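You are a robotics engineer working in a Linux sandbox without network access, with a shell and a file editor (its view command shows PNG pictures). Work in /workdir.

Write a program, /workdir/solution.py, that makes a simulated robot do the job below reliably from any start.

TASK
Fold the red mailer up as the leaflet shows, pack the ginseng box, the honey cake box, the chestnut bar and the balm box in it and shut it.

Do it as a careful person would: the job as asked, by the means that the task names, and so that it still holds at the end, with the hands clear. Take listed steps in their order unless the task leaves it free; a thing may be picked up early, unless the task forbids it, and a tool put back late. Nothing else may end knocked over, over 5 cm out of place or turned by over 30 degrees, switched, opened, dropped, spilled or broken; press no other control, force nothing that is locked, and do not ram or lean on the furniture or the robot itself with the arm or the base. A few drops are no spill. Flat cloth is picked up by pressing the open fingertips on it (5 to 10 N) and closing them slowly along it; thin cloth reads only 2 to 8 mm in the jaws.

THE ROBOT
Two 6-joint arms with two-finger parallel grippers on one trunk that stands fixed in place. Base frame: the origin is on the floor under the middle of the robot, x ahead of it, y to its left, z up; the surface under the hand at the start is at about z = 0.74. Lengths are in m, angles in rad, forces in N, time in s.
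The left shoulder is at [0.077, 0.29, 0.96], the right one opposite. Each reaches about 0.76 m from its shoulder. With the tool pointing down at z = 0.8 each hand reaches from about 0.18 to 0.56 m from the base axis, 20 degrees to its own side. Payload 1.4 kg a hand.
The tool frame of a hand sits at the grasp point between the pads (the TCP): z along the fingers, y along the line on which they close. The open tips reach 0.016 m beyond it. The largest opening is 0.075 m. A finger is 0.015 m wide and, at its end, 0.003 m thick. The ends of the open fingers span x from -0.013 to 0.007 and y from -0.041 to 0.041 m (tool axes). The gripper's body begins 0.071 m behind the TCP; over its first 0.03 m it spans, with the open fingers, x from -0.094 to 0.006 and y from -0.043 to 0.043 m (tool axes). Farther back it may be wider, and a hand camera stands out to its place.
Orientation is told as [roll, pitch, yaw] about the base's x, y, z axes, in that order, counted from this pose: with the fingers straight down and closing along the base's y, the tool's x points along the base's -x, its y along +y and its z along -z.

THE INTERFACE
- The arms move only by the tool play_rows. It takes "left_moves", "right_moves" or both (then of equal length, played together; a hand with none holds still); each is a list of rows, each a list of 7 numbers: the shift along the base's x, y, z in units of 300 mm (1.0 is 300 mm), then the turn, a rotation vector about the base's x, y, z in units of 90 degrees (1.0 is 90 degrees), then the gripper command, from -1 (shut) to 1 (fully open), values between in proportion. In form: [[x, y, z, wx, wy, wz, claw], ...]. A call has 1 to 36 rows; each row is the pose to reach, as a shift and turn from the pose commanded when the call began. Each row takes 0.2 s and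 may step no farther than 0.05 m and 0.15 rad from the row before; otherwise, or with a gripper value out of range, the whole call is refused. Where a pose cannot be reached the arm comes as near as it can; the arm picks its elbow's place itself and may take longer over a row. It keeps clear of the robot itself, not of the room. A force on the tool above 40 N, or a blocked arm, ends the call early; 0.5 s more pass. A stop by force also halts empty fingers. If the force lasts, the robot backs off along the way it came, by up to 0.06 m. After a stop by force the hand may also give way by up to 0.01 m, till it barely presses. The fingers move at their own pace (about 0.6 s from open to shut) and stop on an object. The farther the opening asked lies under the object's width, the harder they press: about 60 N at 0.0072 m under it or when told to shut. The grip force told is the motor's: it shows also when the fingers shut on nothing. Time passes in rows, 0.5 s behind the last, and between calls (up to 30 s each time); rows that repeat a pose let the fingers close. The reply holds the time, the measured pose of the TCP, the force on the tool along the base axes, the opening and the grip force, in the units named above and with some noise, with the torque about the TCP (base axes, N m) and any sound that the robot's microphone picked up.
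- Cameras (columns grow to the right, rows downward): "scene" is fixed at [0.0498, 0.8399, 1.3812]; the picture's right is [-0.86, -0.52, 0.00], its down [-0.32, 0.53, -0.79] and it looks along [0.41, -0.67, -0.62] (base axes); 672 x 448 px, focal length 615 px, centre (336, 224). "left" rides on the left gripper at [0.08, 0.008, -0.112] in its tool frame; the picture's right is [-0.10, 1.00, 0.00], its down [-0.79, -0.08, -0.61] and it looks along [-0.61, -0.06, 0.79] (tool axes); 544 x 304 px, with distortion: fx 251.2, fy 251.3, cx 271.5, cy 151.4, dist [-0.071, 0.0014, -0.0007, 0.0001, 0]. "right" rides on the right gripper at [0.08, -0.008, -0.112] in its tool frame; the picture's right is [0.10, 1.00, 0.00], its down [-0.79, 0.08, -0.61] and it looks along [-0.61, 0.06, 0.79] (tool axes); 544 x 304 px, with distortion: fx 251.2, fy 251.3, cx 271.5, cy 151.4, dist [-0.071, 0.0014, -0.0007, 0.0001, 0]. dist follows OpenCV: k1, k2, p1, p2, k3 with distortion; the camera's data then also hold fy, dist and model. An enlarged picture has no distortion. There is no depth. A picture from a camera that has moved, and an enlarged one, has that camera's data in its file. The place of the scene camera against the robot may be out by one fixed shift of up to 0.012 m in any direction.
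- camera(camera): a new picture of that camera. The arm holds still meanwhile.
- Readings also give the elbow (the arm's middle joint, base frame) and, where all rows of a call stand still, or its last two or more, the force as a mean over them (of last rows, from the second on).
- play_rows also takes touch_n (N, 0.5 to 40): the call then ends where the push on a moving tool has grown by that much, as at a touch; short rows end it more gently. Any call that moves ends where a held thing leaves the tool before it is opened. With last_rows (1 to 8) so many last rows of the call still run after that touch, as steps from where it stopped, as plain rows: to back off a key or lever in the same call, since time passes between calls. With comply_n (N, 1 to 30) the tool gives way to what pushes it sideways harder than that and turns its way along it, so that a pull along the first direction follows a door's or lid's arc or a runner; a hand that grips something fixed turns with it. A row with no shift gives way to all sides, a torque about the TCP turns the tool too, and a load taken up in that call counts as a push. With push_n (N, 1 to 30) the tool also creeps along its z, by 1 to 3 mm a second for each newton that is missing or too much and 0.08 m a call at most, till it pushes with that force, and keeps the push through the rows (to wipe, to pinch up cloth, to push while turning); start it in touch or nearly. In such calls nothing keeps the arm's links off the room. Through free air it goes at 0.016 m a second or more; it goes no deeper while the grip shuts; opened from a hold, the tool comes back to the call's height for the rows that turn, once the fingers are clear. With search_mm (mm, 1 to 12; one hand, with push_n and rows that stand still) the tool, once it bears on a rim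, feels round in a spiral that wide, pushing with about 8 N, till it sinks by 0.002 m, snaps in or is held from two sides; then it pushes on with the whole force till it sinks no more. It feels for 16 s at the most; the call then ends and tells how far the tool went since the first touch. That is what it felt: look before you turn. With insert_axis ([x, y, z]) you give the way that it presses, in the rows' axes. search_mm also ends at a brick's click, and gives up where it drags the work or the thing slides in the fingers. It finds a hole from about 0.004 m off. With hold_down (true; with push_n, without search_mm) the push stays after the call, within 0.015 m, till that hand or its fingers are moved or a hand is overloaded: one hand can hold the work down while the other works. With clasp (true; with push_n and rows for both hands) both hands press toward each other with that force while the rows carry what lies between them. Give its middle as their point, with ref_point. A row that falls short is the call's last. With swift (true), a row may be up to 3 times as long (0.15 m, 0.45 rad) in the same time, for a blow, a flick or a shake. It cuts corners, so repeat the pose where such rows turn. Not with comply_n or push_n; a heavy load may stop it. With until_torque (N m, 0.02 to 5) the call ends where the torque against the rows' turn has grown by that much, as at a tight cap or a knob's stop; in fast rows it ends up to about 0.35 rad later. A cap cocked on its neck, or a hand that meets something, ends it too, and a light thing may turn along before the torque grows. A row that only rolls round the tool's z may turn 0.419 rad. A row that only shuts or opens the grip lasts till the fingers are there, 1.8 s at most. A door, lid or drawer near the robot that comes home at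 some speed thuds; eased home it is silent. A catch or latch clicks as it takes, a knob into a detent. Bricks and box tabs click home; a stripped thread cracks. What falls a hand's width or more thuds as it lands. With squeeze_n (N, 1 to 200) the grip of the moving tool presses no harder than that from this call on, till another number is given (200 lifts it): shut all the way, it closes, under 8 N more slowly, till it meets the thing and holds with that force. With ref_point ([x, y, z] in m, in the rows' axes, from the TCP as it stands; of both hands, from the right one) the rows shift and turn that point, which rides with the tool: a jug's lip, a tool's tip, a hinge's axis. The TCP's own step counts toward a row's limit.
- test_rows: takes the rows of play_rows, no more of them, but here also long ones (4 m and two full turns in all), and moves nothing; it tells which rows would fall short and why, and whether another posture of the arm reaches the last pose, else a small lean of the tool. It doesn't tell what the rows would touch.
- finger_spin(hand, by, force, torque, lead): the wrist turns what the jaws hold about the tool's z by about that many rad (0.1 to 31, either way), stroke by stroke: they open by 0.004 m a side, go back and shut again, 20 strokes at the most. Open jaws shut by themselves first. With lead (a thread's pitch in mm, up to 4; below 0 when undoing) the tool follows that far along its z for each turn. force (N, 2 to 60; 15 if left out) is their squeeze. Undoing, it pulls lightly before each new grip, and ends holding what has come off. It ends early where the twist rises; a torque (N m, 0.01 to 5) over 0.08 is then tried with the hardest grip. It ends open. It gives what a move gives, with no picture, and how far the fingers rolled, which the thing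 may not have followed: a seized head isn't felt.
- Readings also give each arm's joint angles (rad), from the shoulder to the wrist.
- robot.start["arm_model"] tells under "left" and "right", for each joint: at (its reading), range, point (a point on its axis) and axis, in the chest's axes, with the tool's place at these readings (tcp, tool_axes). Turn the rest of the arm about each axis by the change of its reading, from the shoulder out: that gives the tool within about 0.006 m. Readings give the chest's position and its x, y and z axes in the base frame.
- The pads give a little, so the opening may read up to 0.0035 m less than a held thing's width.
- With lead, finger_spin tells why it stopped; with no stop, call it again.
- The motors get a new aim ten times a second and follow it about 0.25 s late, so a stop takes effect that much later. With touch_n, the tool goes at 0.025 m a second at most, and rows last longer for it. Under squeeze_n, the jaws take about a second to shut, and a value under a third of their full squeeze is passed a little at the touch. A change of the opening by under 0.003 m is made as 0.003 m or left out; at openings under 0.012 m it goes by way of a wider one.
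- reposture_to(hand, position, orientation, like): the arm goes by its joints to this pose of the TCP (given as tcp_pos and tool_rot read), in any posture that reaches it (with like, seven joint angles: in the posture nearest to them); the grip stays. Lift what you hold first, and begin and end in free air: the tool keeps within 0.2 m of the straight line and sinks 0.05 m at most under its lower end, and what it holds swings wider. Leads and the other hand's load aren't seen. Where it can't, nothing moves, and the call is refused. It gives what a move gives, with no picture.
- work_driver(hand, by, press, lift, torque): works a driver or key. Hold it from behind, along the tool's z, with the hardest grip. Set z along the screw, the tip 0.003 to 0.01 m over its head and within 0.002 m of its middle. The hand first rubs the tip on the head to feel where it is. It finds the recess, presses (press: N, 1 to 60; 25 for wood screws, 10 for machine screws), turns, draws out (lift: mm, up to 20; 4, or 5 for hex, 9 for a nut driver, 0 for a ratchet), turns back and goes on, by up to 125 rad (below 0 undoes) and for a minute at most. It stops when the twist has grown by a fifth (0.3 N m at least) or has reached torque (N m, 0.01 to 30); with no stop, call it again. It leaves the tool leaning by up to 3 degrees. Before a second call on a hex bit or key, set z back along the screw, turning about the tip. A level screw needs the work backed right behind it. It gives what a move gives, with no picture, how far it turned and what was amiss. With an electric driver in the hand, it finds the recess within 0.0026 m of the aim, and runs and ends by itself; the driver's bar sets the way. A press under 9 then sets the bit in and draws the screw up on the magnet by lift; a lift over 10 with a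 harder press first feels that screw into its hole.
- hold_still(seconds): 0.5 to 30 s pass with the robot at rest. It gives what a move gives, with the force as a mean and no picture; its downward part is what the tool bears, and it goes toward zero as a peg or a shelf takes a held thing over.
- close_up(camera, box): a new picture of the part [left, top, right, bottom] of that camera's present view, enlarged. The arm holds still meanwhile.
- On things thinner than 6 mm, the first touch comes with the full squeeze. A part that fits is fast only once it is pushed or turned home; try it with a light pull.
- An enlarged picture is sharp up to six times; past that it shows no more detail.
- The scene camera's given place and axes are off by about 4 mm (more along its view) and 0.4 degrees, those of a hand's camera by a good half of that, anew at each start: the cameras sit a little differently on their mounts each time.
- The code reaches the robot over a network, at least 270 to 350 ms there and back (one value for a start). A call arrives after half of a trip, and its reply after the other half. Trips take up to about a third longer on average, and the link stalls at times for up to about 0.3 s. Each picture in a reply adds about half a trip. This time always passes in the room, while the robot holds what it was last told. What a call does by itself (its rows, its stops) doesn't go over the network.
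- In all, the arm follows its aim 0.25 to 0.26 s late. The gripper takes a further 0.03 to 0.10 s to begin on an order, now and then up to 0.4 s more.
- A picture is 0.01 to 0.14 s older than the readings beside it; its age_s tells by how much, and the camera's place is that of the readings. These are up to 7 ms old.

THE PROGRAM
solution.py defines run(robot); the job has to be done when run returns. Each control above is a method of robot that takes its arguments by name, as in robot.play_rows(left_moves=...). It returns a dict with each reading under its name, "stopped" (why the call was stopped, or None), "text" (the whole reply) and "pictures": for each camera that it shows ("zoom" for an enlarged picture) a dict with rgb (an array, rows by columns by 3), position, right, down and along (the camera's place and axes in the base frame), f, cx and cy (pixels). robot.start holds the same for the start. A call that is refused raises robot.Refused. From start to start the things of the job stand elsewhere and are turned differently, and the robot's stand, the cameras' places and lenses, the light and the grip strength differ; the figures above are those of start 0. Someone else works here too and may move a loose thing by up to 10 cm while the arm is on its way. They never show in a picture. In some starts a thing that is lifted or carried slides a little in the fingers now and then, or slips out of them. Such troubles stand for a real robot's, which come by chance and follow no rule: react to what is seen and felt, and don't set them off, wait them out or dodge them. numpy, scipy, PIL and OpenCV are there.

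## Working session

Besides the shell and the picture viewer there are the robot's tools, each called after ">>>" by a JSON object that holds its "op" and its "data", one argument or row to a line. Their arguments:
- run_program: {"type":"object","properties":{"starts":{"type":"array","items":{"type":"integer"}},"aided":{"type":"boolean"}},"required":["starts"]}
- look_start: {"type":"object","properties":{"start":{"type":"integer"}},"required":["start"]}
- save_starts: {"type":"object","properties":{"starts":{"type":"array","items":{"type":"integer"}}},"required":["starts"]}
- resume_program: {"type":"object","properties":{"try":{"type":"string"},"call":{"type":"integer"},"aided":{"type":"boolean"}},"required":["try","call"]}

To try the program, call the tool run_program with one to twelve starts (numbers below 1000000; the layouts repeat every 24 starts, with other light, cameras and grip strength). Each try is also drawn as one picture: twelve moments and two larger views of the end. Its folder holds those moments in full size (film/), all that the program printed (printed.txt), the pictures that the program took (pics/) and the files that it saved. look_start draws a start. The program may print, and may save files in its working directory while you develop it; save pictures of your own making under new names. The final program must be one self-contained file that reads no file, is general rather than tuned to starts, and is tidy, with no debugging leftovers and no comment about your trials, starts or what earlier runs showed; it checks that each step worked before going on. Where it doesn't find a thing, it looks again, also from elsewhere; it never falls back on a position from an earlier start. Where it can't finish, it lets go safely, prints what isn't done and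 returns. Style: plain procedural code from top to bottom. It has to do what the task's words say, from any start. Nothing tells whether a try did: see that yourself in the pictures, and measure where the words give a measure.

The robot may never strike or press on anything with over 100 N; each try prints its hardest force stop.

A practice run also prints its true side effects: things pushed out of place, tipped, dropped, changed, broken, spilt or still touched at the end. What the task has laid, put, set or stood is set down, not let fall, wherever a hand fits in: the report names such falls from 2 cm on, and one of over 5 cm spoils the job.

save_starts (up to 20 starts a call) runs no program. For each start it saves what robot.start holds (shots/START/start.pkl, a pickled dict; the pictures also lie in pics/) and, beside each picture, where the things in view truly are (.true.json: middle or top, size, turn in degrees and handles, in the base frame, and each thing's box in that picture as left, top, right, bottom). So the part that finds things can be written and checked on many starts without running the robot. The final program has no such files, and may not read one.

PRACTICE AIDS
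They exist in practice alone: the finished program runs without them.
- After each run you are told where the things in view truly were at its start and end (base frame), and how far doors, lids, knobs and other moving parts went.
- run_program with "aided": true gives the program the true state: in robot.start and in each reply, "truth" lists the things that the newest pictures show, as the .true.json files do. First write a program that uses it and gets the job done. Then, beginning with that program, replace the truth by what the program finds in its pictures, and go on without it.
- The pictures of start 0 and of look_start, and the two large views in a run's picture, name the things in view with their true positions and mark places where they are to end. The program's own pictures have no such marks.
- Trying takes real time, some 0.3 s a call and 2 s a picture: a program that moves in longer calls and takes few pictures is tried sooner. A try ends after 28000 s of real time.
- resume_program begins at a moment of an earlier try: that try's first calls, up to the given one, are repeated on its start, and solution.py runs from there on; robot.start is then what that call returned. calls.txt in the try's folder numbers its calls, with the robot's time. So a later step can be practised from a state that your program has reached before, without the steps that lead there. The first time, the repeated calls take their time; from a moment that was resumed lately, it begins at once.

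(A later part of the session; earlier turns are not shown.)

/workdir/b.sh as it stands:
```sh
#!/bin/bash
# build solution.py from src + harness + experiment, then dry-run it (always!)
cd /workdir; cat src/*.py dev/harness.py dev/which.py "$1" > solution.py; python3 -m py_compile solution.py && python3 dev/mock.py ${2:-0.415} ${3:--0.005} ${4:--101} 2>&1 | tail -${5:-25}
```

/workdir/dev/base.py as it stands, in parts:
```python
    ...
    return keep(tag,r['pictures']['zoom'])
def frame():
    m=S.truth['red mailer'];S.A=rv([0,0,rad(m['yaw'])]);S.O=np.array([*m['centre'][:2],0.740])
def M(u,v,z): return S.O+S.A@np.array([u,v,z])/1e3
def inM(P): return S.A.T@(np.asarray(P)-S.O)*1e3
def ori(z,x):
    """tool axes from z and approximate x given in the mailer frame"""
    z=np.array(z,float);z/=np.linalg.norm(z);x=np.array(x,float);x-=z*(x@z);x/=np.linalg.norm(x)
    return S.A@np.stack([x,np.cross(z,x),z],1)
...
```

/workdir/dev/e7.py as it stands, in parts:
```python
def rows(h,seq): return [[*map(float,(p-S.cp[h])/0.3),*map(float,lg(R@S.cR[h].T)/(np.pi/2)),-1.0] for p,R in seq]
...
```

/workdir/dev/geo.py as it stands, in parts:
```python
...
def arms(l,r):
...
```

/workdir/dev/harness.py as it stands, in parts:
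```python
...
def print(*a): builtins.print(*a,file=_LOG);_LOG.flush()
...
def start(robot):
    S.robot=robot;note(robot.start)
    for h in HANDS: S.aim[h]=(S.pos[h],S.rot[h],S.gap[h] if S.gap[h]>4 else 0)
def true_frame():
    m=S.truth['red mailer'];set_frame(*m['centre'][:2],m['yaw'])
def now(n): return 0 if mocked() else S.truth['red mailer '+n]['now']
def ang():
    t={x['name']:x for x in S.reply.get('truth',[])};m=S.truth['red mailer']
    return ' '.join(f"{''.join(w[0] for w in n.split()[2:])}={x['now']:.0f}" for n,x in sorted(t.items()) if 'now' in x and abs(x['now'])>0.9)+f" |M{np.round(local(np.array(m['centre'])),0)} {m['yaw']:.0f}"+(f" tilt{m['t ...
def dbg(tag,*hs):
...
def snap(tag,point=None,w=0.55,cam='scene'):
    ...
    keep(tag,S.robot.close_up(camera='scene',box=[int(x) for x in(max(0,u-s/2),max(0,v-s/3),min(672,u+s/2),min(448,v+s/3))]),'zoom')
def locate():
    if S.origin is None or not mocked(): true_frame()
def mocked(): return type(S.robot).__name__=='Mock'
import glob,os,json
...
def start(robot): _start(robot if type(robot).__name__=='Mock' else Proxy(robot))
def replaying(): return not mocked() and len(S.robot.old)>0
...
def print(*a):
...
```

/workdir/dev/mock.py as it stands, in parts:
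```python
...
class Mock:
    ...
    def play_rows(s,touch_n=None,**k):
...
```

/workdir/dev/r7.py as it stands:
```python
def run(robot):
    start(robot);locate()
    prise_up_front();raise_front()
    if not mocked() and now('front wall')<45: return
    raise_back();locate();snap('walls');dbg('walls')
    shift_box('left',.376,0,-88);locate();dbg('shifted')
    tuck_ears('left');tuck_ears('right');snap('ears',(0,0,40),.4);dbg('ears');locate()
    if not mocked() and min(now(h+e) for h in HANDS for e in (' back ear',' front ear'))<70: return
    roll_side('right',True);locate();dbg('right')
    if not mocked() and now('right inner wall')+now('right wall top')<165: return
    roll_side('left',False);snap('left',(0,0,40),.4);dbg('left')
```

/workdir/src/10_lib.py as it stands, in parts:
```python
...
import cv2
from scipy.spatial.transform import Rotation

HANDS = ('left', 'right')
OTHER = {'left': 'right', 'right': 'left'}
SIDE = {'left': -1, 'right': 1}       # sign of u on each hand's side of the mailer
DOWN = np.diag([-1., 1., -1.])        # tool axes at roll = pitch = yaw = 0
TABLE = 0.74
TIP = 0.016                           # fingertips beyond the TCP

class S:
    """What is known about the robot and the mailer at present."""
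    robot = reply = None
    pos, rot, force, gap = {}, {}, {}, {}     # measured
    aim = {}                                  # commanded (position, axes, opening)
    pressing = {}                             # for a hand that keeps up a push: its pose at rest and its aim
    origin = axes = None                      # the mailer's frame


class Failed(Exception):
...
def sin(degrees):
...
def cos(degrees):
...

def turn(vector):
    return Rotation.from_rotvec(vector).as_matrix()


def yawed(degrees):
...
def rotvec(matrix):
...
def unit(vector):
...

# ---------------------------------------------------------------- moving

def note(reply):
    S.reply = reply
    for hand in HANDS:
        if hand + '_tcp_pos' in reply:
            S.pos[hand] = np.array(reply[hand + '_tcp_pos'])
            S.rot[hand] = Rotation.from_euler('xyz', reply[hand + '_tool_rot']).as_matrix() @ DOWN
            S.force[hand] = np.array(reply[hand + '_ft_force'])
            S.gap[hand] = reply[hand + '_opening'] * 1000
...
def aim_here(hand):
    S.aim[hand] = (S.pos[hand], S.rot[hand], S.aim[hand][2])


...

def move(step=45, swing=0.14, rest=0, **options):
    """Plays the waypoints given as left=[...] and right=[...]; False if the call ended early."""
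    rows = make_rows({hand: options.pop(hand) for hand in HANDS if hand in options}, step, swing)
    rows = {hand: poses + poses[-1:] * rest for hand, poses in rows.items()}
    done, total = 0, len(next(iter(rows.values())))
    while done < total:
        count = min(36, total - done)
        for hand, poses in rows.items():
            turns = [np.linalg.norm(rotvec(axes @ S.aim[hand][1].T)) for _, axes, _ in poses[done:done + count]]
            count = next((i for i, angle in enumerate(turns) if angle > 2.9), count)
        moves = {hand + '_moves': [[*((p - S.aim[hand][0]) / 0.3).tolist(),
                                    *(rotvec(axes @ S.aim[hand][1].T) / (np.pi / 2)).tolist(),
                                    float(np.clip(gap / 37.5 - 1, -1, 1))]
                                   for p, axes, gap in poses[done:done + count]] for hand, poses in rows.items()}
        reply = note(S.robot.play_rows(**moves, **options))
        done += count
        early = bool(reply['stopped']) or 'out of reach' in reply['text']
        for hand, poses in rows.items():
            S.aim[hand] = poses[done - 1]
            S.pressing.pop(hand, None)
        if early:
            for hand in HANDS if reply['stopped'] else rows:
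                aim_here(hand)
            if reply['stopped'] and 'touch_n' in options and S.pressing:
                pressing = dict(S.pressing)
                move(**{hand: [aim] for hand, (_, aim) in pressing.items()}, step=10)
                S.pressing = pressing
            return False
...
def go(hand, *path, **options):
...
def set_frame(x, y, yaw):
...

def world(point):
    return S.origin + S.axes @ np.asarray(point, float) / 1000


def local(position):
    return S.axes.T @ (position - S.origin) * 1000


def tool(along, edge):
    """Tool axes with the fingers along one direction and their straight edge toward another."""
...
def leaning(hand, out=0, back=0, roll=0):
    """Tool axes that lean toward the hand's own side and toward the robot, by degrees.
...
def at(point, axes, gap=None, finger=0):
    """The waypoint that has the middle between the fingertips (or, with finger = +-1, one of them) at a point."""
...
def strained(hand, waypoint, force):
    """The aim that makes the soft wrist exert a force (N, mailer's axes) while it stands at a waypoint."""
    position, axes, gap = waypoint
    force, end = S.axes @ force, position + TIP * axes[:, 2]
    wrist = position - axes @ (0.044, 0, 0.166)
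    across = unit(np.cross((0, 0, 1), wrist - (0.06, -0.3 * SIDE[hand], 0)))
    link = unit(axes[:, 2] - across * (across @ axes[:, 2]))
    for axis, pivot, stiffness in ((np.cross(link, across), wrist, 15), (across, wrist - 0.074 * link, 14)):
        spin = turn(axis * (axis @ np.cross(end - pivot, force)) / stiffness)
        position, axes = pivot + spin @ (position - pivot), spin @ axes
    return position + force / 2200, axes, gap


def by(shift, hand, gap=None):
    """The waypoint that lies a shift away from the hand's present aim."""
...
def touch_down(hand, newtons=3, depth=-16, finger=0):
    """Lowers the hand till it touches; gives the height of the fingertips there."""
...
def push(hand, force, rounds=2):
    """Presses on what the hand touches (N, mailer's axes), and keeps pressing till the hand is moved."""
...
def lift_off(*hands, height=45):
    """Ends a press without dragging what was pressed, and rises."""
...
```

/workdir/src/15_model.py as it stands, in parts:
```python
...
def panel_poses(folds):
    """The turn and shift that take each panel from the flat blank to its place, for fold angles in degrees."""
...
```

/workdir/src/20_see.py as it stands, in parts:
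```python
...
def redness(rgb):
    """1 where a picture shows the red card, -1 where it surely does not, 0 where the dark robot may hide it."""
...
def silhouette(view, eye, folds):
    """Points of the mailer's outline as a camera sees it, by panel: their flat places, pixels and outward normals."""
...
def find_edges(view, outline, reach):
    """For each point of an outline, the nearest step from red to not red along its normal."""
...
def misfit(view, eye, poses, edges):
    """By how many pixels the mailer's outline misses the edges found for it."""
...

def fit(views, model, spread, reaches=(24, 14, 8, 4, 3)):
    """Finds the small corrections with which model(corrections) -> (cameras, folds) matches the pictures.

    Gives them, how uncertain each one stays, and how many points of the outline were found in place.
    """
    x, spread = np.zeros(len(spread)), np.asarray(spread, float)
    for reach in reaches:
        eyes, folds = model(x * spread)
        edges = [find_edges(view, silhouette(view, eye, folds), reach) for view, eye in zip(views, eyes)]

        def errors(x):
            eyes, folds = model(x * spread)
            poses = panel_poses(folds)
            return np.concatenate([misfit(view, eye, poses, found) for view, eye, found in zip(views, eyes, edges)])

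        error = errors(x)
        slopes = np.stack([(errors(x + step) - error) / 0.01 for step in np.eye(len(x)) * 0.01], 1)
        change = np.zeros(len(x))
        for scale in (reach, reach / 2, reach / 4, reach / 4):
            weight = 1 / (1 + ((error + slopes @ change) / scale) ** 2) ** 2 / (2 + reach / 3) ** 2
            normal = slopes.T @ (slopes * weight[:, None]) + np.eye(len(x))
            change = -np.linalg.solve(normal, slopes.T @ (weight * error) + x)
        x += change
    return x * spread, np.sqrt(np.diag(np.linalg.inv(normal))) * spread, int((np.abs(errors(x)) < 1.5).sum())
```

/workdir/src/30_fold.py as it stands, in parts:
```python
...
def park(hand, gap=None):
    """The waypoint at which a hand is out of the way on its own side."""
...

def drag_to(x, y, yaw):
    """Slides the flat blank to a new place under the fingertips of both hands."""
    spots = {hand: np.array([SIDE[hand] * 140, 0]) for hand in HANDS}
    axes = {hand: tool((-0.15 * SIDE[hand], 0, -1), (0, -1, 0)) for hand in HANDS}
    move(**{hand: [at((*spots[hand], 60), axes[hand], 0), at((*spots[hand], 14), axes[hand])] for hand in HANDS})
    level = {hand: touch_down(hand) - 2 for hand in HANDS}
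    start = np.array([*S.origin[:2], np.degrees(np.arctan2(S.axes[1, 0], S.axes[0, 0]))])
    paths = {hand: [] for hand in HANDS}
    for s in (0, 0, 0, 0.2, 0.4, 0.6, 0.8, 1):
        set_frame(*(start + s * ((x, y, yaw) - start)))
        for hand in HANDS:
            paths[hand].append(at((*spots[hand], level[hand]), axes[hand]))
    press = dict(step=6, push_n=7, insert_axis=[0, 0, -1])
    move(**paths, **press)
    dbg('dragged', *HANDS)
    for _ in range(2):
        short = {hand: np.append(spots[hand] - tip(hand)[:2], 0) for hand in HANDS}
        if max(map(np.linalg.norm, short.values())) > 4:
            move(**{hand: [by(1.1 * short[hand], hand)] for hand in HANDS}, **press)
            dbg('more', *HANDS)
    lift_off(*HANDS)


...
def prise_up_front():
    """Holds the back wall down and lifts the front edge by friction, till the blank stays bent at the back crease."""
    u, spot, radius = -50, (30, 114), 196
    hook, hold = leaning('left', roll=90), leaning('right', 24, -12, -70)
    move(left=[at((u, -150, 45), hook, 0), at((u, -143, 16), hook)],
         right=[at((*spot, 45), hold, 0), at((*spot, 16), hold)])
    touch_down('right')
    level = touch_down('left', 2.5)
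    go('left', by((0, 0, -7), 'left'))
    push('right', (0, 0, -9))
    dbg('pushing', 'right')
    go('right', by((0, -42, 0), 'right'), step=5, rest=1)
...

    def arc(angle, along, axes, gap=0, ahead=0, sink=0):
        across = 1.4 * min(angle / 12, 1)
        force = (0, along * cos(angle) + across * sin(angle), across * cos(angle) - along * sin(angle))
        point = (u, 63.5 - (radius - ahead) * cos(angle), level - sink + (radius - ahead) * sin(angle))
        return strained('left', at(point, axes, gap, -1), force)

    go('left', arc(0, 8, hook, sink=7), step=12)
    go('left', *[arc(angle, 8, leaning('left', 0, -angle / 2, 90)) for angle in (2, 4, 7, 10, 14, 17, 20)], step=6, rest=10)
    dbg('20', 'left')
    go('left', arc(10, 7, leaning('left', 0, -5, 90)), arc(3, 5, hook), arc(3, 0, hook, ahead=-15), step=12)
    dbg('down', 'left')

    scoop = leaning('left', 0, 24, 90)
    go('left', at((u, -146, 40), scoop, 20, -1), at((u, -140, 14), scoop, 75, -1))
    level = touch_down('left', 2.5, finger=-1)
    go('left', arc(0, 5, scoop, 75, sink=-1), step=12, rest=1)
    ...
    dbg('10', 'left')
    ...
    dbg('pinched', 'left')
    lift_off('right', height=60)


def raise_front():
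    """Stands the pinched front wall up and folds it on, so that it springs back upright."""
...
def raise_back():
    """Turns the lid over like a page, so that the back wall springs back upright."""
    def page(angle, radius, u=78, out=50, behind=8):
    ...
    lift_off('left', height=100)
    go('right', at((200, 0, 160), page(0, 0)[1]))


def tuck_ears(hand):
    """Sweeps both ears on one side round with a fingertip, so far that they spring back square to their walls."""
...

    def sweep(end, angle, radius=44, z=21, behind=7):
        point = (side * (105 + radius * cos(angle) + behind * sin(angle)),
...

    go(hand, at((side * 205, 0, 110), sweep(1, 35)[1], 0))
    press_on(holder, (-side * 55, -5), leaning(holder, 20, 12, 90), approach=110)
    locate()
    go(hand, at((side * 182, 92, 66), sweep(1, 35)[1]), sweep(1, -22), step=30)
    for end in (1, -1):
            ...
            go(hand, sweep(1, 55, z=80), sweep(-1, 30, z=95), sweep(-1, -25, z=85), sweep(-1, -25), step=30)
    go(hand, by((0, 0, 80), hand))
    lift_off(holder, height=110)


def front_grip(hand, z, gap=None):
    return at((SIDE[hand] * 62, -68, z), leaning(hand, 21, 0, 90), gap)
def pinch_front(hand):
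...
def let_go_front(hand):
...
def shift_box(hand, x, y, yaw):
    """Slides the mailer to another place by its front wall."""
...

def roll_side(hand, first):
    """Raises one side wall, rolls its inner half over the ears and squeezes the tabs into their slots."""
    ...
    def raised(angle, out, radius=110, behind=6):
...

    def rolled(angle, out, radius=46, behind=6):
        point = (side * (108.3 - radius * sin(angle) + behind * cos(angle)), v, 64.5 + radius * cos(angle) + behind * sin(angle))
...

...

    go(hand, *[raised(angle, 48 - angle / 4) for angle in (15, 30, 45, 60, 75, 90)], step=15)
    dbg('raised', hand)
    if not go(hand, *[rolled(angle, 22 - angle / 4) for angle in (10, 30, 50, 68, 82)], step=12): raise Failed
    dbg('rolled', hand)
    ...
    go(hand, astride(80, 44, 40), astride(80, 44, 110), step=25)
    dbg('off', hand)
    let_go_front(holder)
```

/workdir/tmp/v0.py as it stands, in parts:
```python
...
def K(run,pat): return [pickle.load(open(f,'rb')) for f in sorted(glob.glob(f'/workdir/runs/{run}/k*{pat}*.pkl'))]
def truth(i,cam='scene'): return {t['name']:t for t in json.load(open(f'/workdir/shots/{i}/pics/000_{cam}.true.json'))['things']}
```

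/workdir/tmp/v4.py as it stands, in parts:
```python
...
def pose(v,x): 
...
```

```bash
cd /workdir
python3 - <<'E'
s=open('src/10_lib.py').read()
s=s.replace('''    pos, rot, force, gap = {}, {}, {}, {}     # measured
    aim = {}                                  # commanded (position, axes, opening)
''','''    read, sent = {}, {}                       # (position, axes) by the motors: as measured and as commanded
    pos, rot, force, gap = {}, {}, {}, {}     # measured, with the arms' errors taken out
    aim = {}                                  # commanded (position, axes, opening), likewise
    errors = {'left': np.zeros(18), 'right': np.zeros(18), 'scene': np.zeros(6)}
    doubt = None                              # root of the errors' covariance
''')
s=s.replace('''def turn(vector):
    return Rotation.from_rotvec(vector).as_matrix()
''','''def turn(vector):
    return cv2.Rodrigues(np.asarray(vector, float))[0]
''')
s=s.replace('''# ---------------------------------------------------------------- moving

def note(reply):
    S.reply = reply
    for hand in HANDS:
        if hand + '_tcp_pos' in reply:
            S.pos[hand] = np.array(reply[hand + '_tcp_pos'])
            S.rot[hand] = Rotation.from_euler('xyz', reply[hand + '_tool_rot']).as_matrix() @ DOWN
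''','''# ---------------------------------------------------------------- the arms

def joint_lines(hand, position, axes):
    """A point on each joint's axis and its direction, from the shoulder out, for a pose of the tool."""
    foot, wrist = np.array([0.06, -0.3 * SIDE[hand], 0.96]), position - axes @ (0.0439, 0, 0.1663)
    ahead = unit((wrist - foot) * (1, 1, 0))
    across = np.array([-ahead[1], ahead[0], 0])
    link = unit(axes[:, 2] - across * (across @ axes[:, 2]))
    shoulder, pitch = foot + 0.02 * ahead, wrist - 0.074 * link
    span = np.linalg.norm(pitch - shoulder)
    rise = np.arccos(min(1, (0.264 ** 2 + span ** 2 - 0.2522 ** 2) / (2 * 0.264 * span)))
    elbow = shoulder + turn(-rise * across) @ (pitch - shoulder) * 0.264 / span
    return [(foot, UP), (shoulder, across), (elbow, across), (pitch, across), (wrist, np.cross(link, across)), (wrist, axes[:, 2])]


MIDDLE = {hand: np.array([0.35, -0.15 * SIDE[hand], 0.85]) for hand in HANDS}
MIDDLE_LINES = {hand: joint_lines(hand, MIDDLE[hand], DOWN) for hand in HANDS}


def true_pose(hand, position, axes, errors=None, lines=None):
    """Where the tool is when the motors read a pose. The errors are the joints' offsets, a turn and a shift of the arm."""
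    errors, middle = S.errors[hand] if errors is None else errors, MIDDLE[hand]
    lines = lines or joint_lines(hand, position, axes)
    for i in reversed(range(6)):
        (pivot, axis), (middle_pivot, middle_axis) = lines[i], MIDDLE_LINES[hand][i]
        spin = turn(axis * errors[i])
        position, axes = pivot + spin @ (position - pivot), spin @ axes
        middle = middle_pivot + turn(middle_axis * errors[i]) @ (middle - middle_pivot)
    spin = turn(errors[6:9])
    return MIDDLE[hand] + errors[9:12] + spin @ (position - middle), spin @ axes


def motor_pose(hand, position, axes):
    """What the motors have to read for the tool to be in a pose."""
    guess = position, axes
    for _ in range(3):
        reached = true_pose(hand, *guess)
        guess = guess[0] + position - reached[0], guess[1] @ reached[1].T @ axes
    return guess[0], turn(rotvec(guess[1]))


# ---------------------------------------------------------------- moving

def note(reply):
    S.reply = reply
    for hand in HANDS:
        if hand + '_tcp_pos' in reply:
            S.read[hand] = np.array(reply[hand + '_tcp_pos']), Rotation.from_euler('xyz', reply[hand + '_tool_rot']).as_matrix() @ DOWN
            S.pos[hand], S.rot[hand] = true_pose(hand, *S.read[hand])
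''')
s=s.replace("TABLE = 0.74\n","UP = np.array([0., 0., 1.])\nTABLE = 0.74\n")
s=s.replace('''    S.aim[hand] = (S.pos[hand], S.rot[hand], S.aim[hand][2])
''','''    S.sent[hand], S.aim[hand] = S.read[hand], (S.pos[hand], S.rot[hand], S.aim[hand][2])
''')
s=s.replace("swing=0.14","swing=0.13")
a=s.index("    done, total = 0");b=s.index("        done += count")
s=s[:a]+'''    orders = {hand: [(*motor_pose(hand, p, axes), gap) for p, axes, gap in poses] for hand, poses in rows.items()}
    done, total = 0, len(next(iter(rows.values())))
    while done < total:
        count = min(36, total - done)
        for hand, poses in orders.items():
            turns = [np.linalg.norm(rotvec(axes @ S.sent[hand][1].T)) for _, axes, _ in poses[done:done + count]]
            count = next((i for i, angle in enumerate(turns) if angle > 2.9), count)
        moves = {hand + '_moves': [[*((p - S.sent[hand][0]) / 0.3).tolist(),
                                    *(rotvec(axes @ S.sent[hand][1].T) / (np.pi / 2)).tolist(),
                                    float(np.clip(gap / 37.5 - 1, -1, 1))]
                                   for p, axes, gap in poses[done:done + count]] for hand, poses in orders.items()}
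        reply = note(S.robot.play_rows(**moves, **options))
'''+s[b:]
s=s.replace("            S.aim[hand] = poses[done - 1]\n","            S.aim[hand], S.sent[hand] = poses[done - 1], orders[hand][done - 1][:2]\n")
a=s.index("    wrist = position - axes @ (0.044, 0, 0.166)");b=s.index("        spin = turn(axis * (axis @ np.cross(end")
s=s[:a]+'''    lines = joint_lines(hand, position, axes)
    for (pivot, axis), stiffness in ((lines[4], 15), (lines[3], 14)):
'''+s[b:]
s=s.replace('''def world(point):
    return S.origin + S.axes @ np.asarray(point, float) / 1000
''','''def frame():
    return np.array([*S.origin[:2], np.degrees(np.arctan2(S.axes[1, 0], S.axes[0, 0]))])


def world(points):
    return S.origin + np.asarray(points, float) @ S.axes.T / 1000
''').replace("    return S.axes.T @ (position - S.origin) * 1000","    return (position - S.origin) @ S.axes * 1000")
open('src/10_lib.py','w').write(s)

s=open('src/20_see.py').read()
a=s.index("def fit(")
s=s[:a]+'''def fit(views, model, spread, reaches):
    """Finds the small corrections with which model(corrections) -> (cameras, folds) matches the pictures.

    spread is the root of their covariance beforehand. Gives them, their covariance, and how many points of the
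    outline each picture shows in place.
    """
    x = np.zeros(len(spread))
    for reach in reaches:
        eyes, folds = model(spread @ x)
        edges = [find_edges(view, silhouette(view, eye, folds), reach) for view, eye in zip(views, eyes)]

        def errors(x):
            eyes, folds = model(spread @ x)
            poses = panel_poses(folds)
            return [misfit(view, eye, poses, found) for view, eye, found in zip(views, eyes, edges)]

        error = np.concatenate(errors(x))
        slopes = np.stack([(np.concatenate(errors(x + step)) - error) / 0.01 for step in np.eye(len(x)) * 0.01], 1)
        change = np.zeros(len(x))
        for scale in (reach, reach / 2, reach / 4, reach / 4):
            weight = 1 / (1 + ((error + slopes @ change) / scale) ** 2) ** 2 / (2 + reach / 3) ** 2
            normal = slopes.T @ (slopes * weight[:, None]) + np.eye(len(x))
            change = -np.linalg.solve(normal, slopes.T @ (weight * error) + x)
        x += change
    return spread @ x, spread @ np.linalg.solve(normal, spread.T), [int((np.abs(e) < 2).sum()) for e in errors(x)]


def as_view(camera, picture):
    """A picture together with its camera's pose: on the tool for a hand's camera, in the room for the scene camera."""
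    position, axes = picture['position'], np.stack([picture['right'], picture['down'], picture['along']], 1)
    view = dict(picture, camera=camera, red=redness(picture['rgb']), mount=(position, axes))
    if camera in HANDS:
        tcp, tool_axes = S.read[camera]
        view.update(read=(tcp, tool_axes), lines=joint_lines(camera, tcp, tool_axes),
                    mount=((position - tcp) @ tool_axes, tool_axes.T @ axes))
    return view


def picture(camera):
    return as_view(camera, S.robot.camera(camera=camera)['pictures'][camera])


def camera_pose(view, errors=None):
    errors = (errors or S.errors)[view['camera']]
    position, axes = view['mount'][0] + errors[-6:-3], turn(errors[-3:]) @ view['mount'][1]
    if view['camera'] in HANDS:
        tcp, tool_axes = true_pose(view['camera'], *view['read'], errors, view['lines'])
        position, axes = tcp + tool_axes @ position, tool_axes @ axes
    return position, axes


def eye_of(pose, place=None):
    """A camera's pose in the frame of the mailer, which stands at a place (x, y, yaw)."""
    x, y, yaw = frame() if place is None else place
    axes = yawed(yaw)
    return (pose[0] - (x, y, TABLE)) @ axes * 1000, axes.T @ pose[1]


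def calibrate(views, place_doubt=(0.015, 0.015, 3)):
    """Learns the errors of the arms and the cameras, and where the flat blank lies, from pictures of it."""
    arm = [0.012, 0.012, 0.012, 0.06, 0.035, 0.05] + [0.008] * 3 + [0.007] * 3 + [0.0022] * 3 + [0.004] * 3
    doubt = np.diag(arm + arm + [0.008] * 3 + [0.007] * 3) if S.doubt is None else S.doubt

    def corrected(x):
        return {name: S.errors[name] + part for name, part in zip(S.errors, np.split(x, (18, 36, 42)))}

    def model(x):
        errors = corrected(x)
        return [eye_of(camera_pose(view, errors), frame() + x[42:]) for view in views], {}

    x, covariance, found = fit(views, model, block_diag(doubt, np.diag(place_doubt)), (36, 28, 20, 14, 9, 5, 3, 3))
    S.errors, S.doubt = corrected(x), np.linalg.cholesky(covariance[:42, :42])
    set_frame(*(frame() + x[42:]))
    for hand in S.sent:
        S.aim[hand] = (*true_pose(hand, *S.sent[hand]), S.aim[hand][2])
        S.pos[hand], S.rot[hand] = true_pose(hand, *S.read[hand])
    return found
'''
open('src/20_see.py','w').write(s)
s=open('src/10_lib.py').read().replace("from scipy.spatial","from scipy.linalg import block_diag\nfrom scipy.spatial");open('src/10_lib.py','w').write(s)
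s=open('dev/harness.py').read().replace("for h in HANDS: S.aim[h]=(S.pos[h],S.rot[h],S.gap[h] if S.gap[h]>4 else 0)","for h in HANDS: S.sent[h]=S.read[h];S.aim[h]=(S.pos[h],S.rot[h],S.gap[h] if S.gap[h]>4 else 0)");open('dev/harness.py','w').write(s)
E
cat >> tmp/v0.py <<'E'
from PIL import Image
import sys,time
def kview(k):
    note(k['r']);cam={'l':'left','r':'right'}.get(k['tag'][0],'scene') if 'cam' not in k else k['cam'];v=as_view(cam,k['pic']);v['tag']=k['tag'];return v
def draw(v,eye=None,folds={}):
    im=v['rgb'].copy()
    for n,(f,p,nn) in silhouette(v,eye or eye_of(camera_pose(v)),folds).items():
        for q in p: cv2.circle(im,(int(round(q[0])),int(round(q[1]))),1,(0,255,255),-1)
    return im
def mont(ims,cols,sc,out='/workdir/tmp/m1.png'):
    w,h=int(max(i.shape[1] for i in ims)*sc),int(max(i.shape[0] for i in ims)*sc);M=Image.new('RGB',(w*cols,h*((len(ims)+cols-1)//cols)))
    for i,a in enumerate(ims): M.paste(Image.fromarray(a).resize((int(a.shape[1]*sc),int(a.shape[0]*sc)),Image.LANCZOS),(i%cols*w,i//cols*h))
    M.save(out)
def reset(): S.errors={'left': np.zeros(18), 'right': np.zeros(18), 'scene': np.zeros(6)};S.doubt=None
E
cat > tmp/v5.py <<'E'
exec(open('/workdir/tmp/v0.py').read())
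np.set_printoptions(precision=1)
for i in map(int,sys.argv[1:]):
    m=truth(i)['red mailer'];V={k['tag']:kview(k) for k in K(f'044_start{i}','_[lrs]')}
    def run(tags):
        reset();set_frame(m['centre'][0]+.008,m['centre'][1]-.006,m['yaw']+2);t=time.time();f=calibrate([V[t] for t in tags])
        T={t:local((lambda p,R:p+TIP*R[:,2])(*true_pose(v['camera'],*v['read']))) for t,v in V.items() if t!='scene'}
        return T,f,time.time()-t
    ref,f,t=run([t for t in V if 'push' not in t]);print(i,'all',(frame()-(*m['centre'][:2],m['yaw']))*(1e3,1e3,1),'touch z',ref['ltouch'][2].round(1),ref['rtouch'][2].round(1),min(f),round(t,1))
    for sub in ((0,1,2,5,7,10),(0,2,5,8),(0,1,3,7),(0,7),(0,)):
        T,f,t=run(['scene']+[h+str(n) for h in 'lr' for n in sub]);d=np.array([T[k]-ref[k] for k in T])
        print('  ',sub,'rms',np.sqrt((d**2).mean(0)),'max',np.abs(d).max(0),'place',(frame()-(*m['centre'][:2],m['yaw']))*(1e3,1e3,1),f[0],min(f),round(t,1),flush=True)
E
(python3 tmp/v5.py 9 13 > tmp/o1 2>&1 & python3 tmp/v5.py 14 18 > tmp/o2 2>&1; wait); cat tmp/o1 tmp/o2
```

```text
9 all [ 1.  -4.5  0.7] touch z 4.3 4.3 69 15.5
   (0, 1, 2, 5, 7, 10) rms [0.7 0.5 0.8] max [1.3 1.  1.5] place [ 0.9 -4.6  0.7] 224 110 7.2
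   (0, 2, 5, 8) rms [0.9 0.5 1.7] max [2.1 1.  2.9] place [ 0.9 -4.9  0.6] 224 111 5.3
   (0, 1, 3, 7) rms [0.8 0.5 1.4] max [1.9 0.9 2.2] place [ 1.3 -5.   0.6] 224 79 5.6
   (0, 7) rms [1.3 0.4 3.1] max [2.2 0.7 3.8] place [ 1.  -5.3  0.6] 224 175 4.0
   (0,) rms [3.7 1.6 2.2] max [6.4 3.  4.2] place [ 1.9 -5.8  0.7] 222 208 2.9
13 all [1.8 0.2 0.5] touch z 6.4 5.4 63 19.2
   (0, 1, 2, 5, 7, 10) rms [0.7 0.6 0.7] max [1.1 1.3 1.2] place [1.6 0.5 0.4] 184 132 8.9
   (0, 2, 5, 8) rms [1.1 0.8 2. ] max [2.2 1.7 3.4] place [1.7 0.  0.5] 184 133 7.8
   (0, 1, 3, 7) rms [1.4 0.4 1.9] max [2.8 0.9 3.3] place [2.  1.2 0.5] 185 78 7.2
   (0, 7) rms [1.5 1.  2.8] max [2.7 1.5 4.9] place [1.2 1.4 0.4] 184 184 5.3
   (0,) rms [1.8 0.6 2.8] max [3.6 1.3 5.9] place [ 1.2 -0.4  0.3] 181 181 3.0
14 all [0.1 0.8 0.2] touch z 5.4 3.1 60 15.8
   (0, 1, 2, 5, 7, 10) rms [0.7 0.4 1.1] max [1.3 1.1 1.9] place [0.2 0.4 0.2] 263 109 7.3
   (0, 2, 5, 8) rms [1.1 0.7 2. ] max [2.5 1.6 3.9] place [0.4 0.2 0.2] 263 109 4.7
   (0, 1, 3, 7) rms [1.6 0.6 3.1] max [3.3 1.2 5.2] place [-0.1 -0.   0.2] 263 83 6.1
   (0, 7) rms [1.8 2.2 4.9] max [3.6 3.9 7.1] place [ 1.3 -0.   0.2] 263 179 3.9
   (0,) rms [4.4 3.2 5.1] max [7.1 6.  8.3] place [2.2 0.6 0.4] 265 180 3.5
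18 all [ 0.1 -0.2 -0.2] touch z 29.6 23.9 65 18.7
   (0, 1, 2, 5, 7, 10) rms [1.1 0.6 1.1] max [2.2 1.4 1.9] place [ 0.5 -1.  -0.2] 318 79 8.4
   (0, 2, 5, 8) rms [1.  1.  2.1] max [1.9 2.  3.8] place [ 0.8 -0.4 -0.1] 318 81 6.5
   (0, 1, 3, 7) rms [1.5 1.  1.8] max [3.6 2.  3.3] place [ 0.2 -1.  -0.1] 318 85 7.4
   (0, 7) rms [3.2 2.6 3.9] max [6.9 4.2 5.7] place [-0.9 -2.5 -0. ] 318 108 4.9
   (0,) rms [5.8 1.8 3.2] max [12.4  3.8  5.6] place [ 0.5 -4.1  0.1] 319 148 3.6
```

```bash
cd /workdir && cat >> src/20_see.py <<'E'


def look(*loose, cameras=('scene',) + HANDS, doubt=(0.008, 0.008, 3)):
    """Finds anew where the partly folded mailer stands, and the angles of the panels named."""
    views = [picture(camera) for camera in cameras]
    return refit(views, loose, doubt)


def refit(views, loose, doubt=(0.008, 0.008, 3)):
    poses = [camera_pose(view) for view in views]

    def model(x):
        wobbles = x[3 + len(loose):].reshape(-1, 3)
        eyes = [eye_of((position, turn(wobble) @ axes), frame() + x[:3]) for (position, axes), wobble in zip(poses, wobbles)]
        return eyes, {**S.folds, **{name: S.folds.get(name, 0) + change for name, change in zip(loose, x[3:])}}

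    x, covariance, found = fit(views, model, np.diag([*doubt] + [8] * len(loose) + [0.003] * 3 * len(views)), (24, 16, 10, 6, 4, 3))
    S.folds = model(x)[1]
    set_frame(*(frame() + x[:3]))
    return np.sqrt(np.diag(covariance))[:3 + len(loose)], found
E
python3 - <<'E'
s=open('src/10_lib.py').read()
s=s.replace("    origin = axes = None                      # the mailer's frame\n","    origin = axes = None                      # the mailer's frame\n    folds = {}                                # the angles of its panels, in degrees\n")
open('src/10_lib.py','w').write(s)
s=open('src/30_fold.py').read()
s=s.replace('''def drag_to(x''','''def survey():
    """Pictures of the flat blank from many postures of both hands, and what they tell about the arms."""
    place, views = frame(), []
    set_frame(0.38, np.clip(place[1], -0.06, 0.03), -90)
    for u, v, z, *lean in ((130, -40, 170, 0, 0, 0), (130, -15, 80, 0, 25, 0), (130, -68, 80, 21, 0, 90),
                           (130, 20, 80, 40, 30, 92), (200, -40, 80, 48, 10, 0), (160, -60, 80, 22, 8, -70)):
        move(**{hand: [at((SIDE[hand] * u, v, z), leaning(hand, *lean), 75)] for hand in HANDS}, rest=2)
        views += [picture(hand) for hand in HANDS]
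    move(**{hand: [park(hand)] for hand in HANDS}, rest=2)
    views += [picture(camera) for camera in ('scene',) + HANDS]
    set_frame(*place)
    return calibrate(views)


def drag_to(x''')
s=s.replace("hook, hold = leaning('left', roll=90), leaning","hook, hold = leaning('left', 0, -1, 90), leaning")
s=s.replace("leaning('left', 0, -angle / 2, 90)","leaning('left', 0, -1 - angle / 2, 90)")
s=s.replace('''    lift_off('right', height=60)
    locate()
''','''    lift_off('right', height=60)
    S.folds.update(front=82, back=40)
    locate('front', 'back')
''')
s=s.replace('''    go('right', at((200, 0, 160), page(0, 0)[1]))
''','''    go('right', at((200, 0, 160), page(0, 0)[1]))
    S.folds.update(back=82)
''')
s=s.replace('''approach=110)
    locate()
''','''approach=110)
    locate('front', 'back')
''')
s=s.replace('''    go(hand, by((0, 0, 80), hand))
    lift_off(holder, height=110)
''','''    go(hand, by((0, 0, 80), hand))
    lift_off(holder, height=110)
    S.folds.update({hand + ' front ear': 90, hand + ' back ear': 88, 'front': 77})
    locate('front', 'back', hand + ' front ear', hand + ' back ear')
''')
s=s.replace("def sweep(end, angle, radius=44,","def sweep(end, angle, radius=46,")
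a=s.index("def roll_side");b=s.index("    def rolled(")
s=s[:a]+'''def raised(hand, angle, radius=110, behind=6):
    """The waypoint from which a fingertip props a side panel at an angle."""
    point = (SIDE[hand] * (108.3 + radius * cos(angle) + behind * sin(angle)), min(-15, angle - 45), radius * sin(angle) - behind * cos(angle))
    return at(point, leaning(hand, 50 - angle / 4, 10 + angle / 6, 0), 0)


def raise_side(hand):
    """Tilts the mailer by its front wall, slips a fingertip under one side panel and folds the panel up."""
    side, holder, scoop = SIDE[hand], OTHER[hand], leaning(hand, 50, 10, 0)
    go(hand, at((side * 262, -45, 110), scoop, 0))
    pinch_front(holder)
    dbg('pinched', holder)
    go(holder, front_grip(holder, 98), step=15)
    go(hand, at((side * 262, -45, 16), scoop), at((side * 222, -45, 11), scoop), step=25)
    dbg('under', *HANDS)
    go(holder, front_grip(holder, 48), step=15)
    touch_down(holder, 4, depth=20)
    push(holder, (0, 0, -14))
    dbg('down', *HANDS)
    go(hand, *[raised(hand, angle) for angle in (15, 30, 45, 60, 75, 88)], step=15)
    dbg('raised', hand)
    go(hand, raised(hand, 60), raised(hand, 30, 120), step=30)
    let_go_front(holder)
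    S.folds.update({hand + ' outer': 38, hand + ' top': 4, hand + ' inner': 3, 'front': 83})
    locate('back', hand + ' outer')
    go(hand, raised(hand, 25, 160), raised(hand, 50, 170))


def roll_side(hand, first):
    """Stands one side wall up, rolls its inner half over the ears and squeezes the tabs into their slots."""
    side, holder, v = SIDE[hand], OTHER[hand], -15
    astride_ears = leaning(holder, 0, 28, 0)
    move(**{hand: [raised(hand, 50, 170), raised(hand, 22, 160), raised(hand, 22)],
            holder: [at((-side * 120, -20, 150), astride_ears, 36), at((-side * 104, -20, 100), astride_ears)]})
    go(holder, at((-side * 104, 3, 36), astride_ears), step=30)
    go(holder, (None, None, 0), rest=3, squeeze_n=10)
    dbg('ears', holder)
    go(holder, at((-side * 104, 3, 16 if first else 28), astride_ears), step=5, rest=1)
    dbg('ears down', holder)
    S.folds.update(front=87, back=86)
    locate('front', 'back', hand + ' outer')

'''+s[b:]
s=s.replace("    go(hand, *[raised(angle, 48 - angle / 4) for angle in (15, 30, 45, 60, 75, 90)], step=15)\n    dbg('raised', hand)\n    if not","    go(hand, *[raised(hand, angle) for angle in (45, 60, 75, 90)], step=20)\n    dbg('raised', hand)\n    if not")
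s=s.replace("""    dbg('off', hand)
    let_go_front(holder)
""","""    dbg('off', hand)
    go(holder, (S.pos[holder], S.rot[holder], None), (None, None, 36), rest=1, squeeze_n=200)
    go(holder, by((0, -20, 90), holder))
    S.folds.update({hand + ' outer': 90, hand + ' top': 90, hand + ' inner': 90, 'front': 88, 'back': 88})
    locate('back', hand + ' outer')
""")
open('src/30_fold.py','w').write(s)

s=open('dev/harness.py').read()
s=s.replace('''def true_frame():
    m=S.truth['red mailer'];set_frame(*m['centre'][:2],m['yaw'])
''','''S.T=np.zeros(3);S.Tc=np.zeros(2)
def to_cal(x,y,yaw): return np.r_[S.Tc+yawed(S.T[2])[:2,:2]@((x,y)-S.Tc)+S.T[:2],yaw+S.T[2]]
def true_place(): m=S.truth['red mailer'];return to_cal(*m['centre'][:2],m['yaw'])
def true_frame(): set_frame(*true_place())
def tie():
    m=S.truth['red mailer'];S.Tc=np.array(m['centre'][:2]);S.T=frame()-(*S.Tc,m['yaw']);print('tie',S.T*(1e3,1e3,1),*[np.degrees(S.errors[h][:6]) for h in HANDS])
''')
s=s.replace("|M{np.round(local(np.array(m['centre'])),0)} {m['yaw']:.0f}\"","|M{np.round(local(np.r_[true_place()[:2],m['centre'][2]]),0)} {true_place()[2]-frame()[2]:.0f}\"")
s=s.replace('''def locate():
    if S.origin is None or not mocked(): true_frame()
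''','''def picture(camera):
    r=S.robot.camera(camera=camera);pic=r['pictures'][camera]
    for t in r.get('truth',[]): S.truth[t['name']]=t
    S.n+=1;v=as_view(camera,pic)
    if camera=='scene': S.scene=pic
    if not replaying(): pickle.dump(dict(tag='%d'%S.robot.n,view={k:x for k,x in v.items() if k!='red'},pic=pic,errors=S.errors,frame=frame(),folds=dict(S.folds),truth=dict(S.truth),place=true_place(),gap=dict(S.gap)),open(f'v{S.robot.n:03d}_{camera}.pkl','wb'))
    return v
LONG={'outer':'outer wall','top':'wall top','inner':'inner wall','front':'front wall','back':'back wall','wing':'lid wing','flap':'tuck flap'}
def tname(n): return 'red mailer '+' '.join(n.split()[:-1]+[LONG.get(n.split()[-1],n.split()[-1])])
def locate(*loose,**k):
    if mocked(): return
    sd,found=look(*loose,**k);e=(frame()-true_place())*(1e3,1e3,1)
    print(f'look #{S.robot.n} err',e,'sd',sd[:3]*(1e3,1e3,1),found,' '.join(f"{n}={S.folds[n]:.0f}/{S.truth.get(tname(n),{}).get('now',-99):.0f}" for n in loose))
    if np.hypot(*e[:2])>5 or abs(e[2])>2: print('   LOOK OFF');true_frame()
''')
s+='''
_survey=survey
def survey():
    if not mocked(): f=_survey();print('survey',f);tie();return
    global picture,calibrate
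    picture=lambda c:None;calibrate=lambda v:None;_survey()
'''
open('dev/harness.py','w').write(s)
open('dev/r7.py','w').write('''def run(robot):
    start(robot);true_frame();survey();dbg('survey')
    prise_up_front();raise_front()
    if not mocked() and now('front wall')<45: return
    raise_back();dbg('walls')
    locate('front','back')
    shift_box('left',.376,-.01,-88);dbg('shifted')
    tuck_ears('left');tuck_ears('right');dbg('ears')
    if not mocked() and min(now(h+e) for h in HANDS for e in (' back ear',' front ear'))<70: return
    raise_side('right');raise_side('left')
    try:
        roll_side('right',True);dbg('right')
        if not mocked() and now('right inner wall')+now('right wall top')<165: return
        roll_side('left',False);snap('left',(0,0,40),.4);dbg('left')
    except Failed: dbg('FAILED',*HANDS);locate()
''')
E
./b.sh dev/r7.py
```

```text
(0.415, -0.005, -101.0)
  time 451
```

```bash
cd /workdir && ls && wc -l src/*.py dev/r7.py dev/harness.py solution.py && cat dev/r7.py
```

```text
__pycache__
b.sh
dev
mk.sh
pics
runs
shots
solution.py
src
start0
tmp
  279 src/10_lib.py
   44 src/15_model.py
  192 src/20_see.py
  314 src/30_fold.py
   15 dev/r7.py
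  101 dev/harness.py
  948 solution.py
 1893 total
def run(robot):
    start(robot);true_frame();survey();dbg('survey')
    prise_up_front();raise_front()
    if not mocked() and now('front wall')<45: return
    raise_back();dbg('walls')
    locate('front','back')
    shift_box('left',.376,-.01,-88);dbg('shifted')
    tuck_ears('left');tuck_ears('right');dbg('ears')
    if not mocked() and min(now(h+e) for h in HANDS for e in (' back ear',' front ear'))<70: return
    raise_side('right');raise_side('left')
    try:
        roll_side('right',True);dbg('right')
        if not mocked() and now('right inner wall')+now('right wall top')<165: return
        roll_side('left',False);snap('left',(0,0,40),.4);dbg('left')
    except Failed: dbg('FAILED',*HANDS);locate()
```

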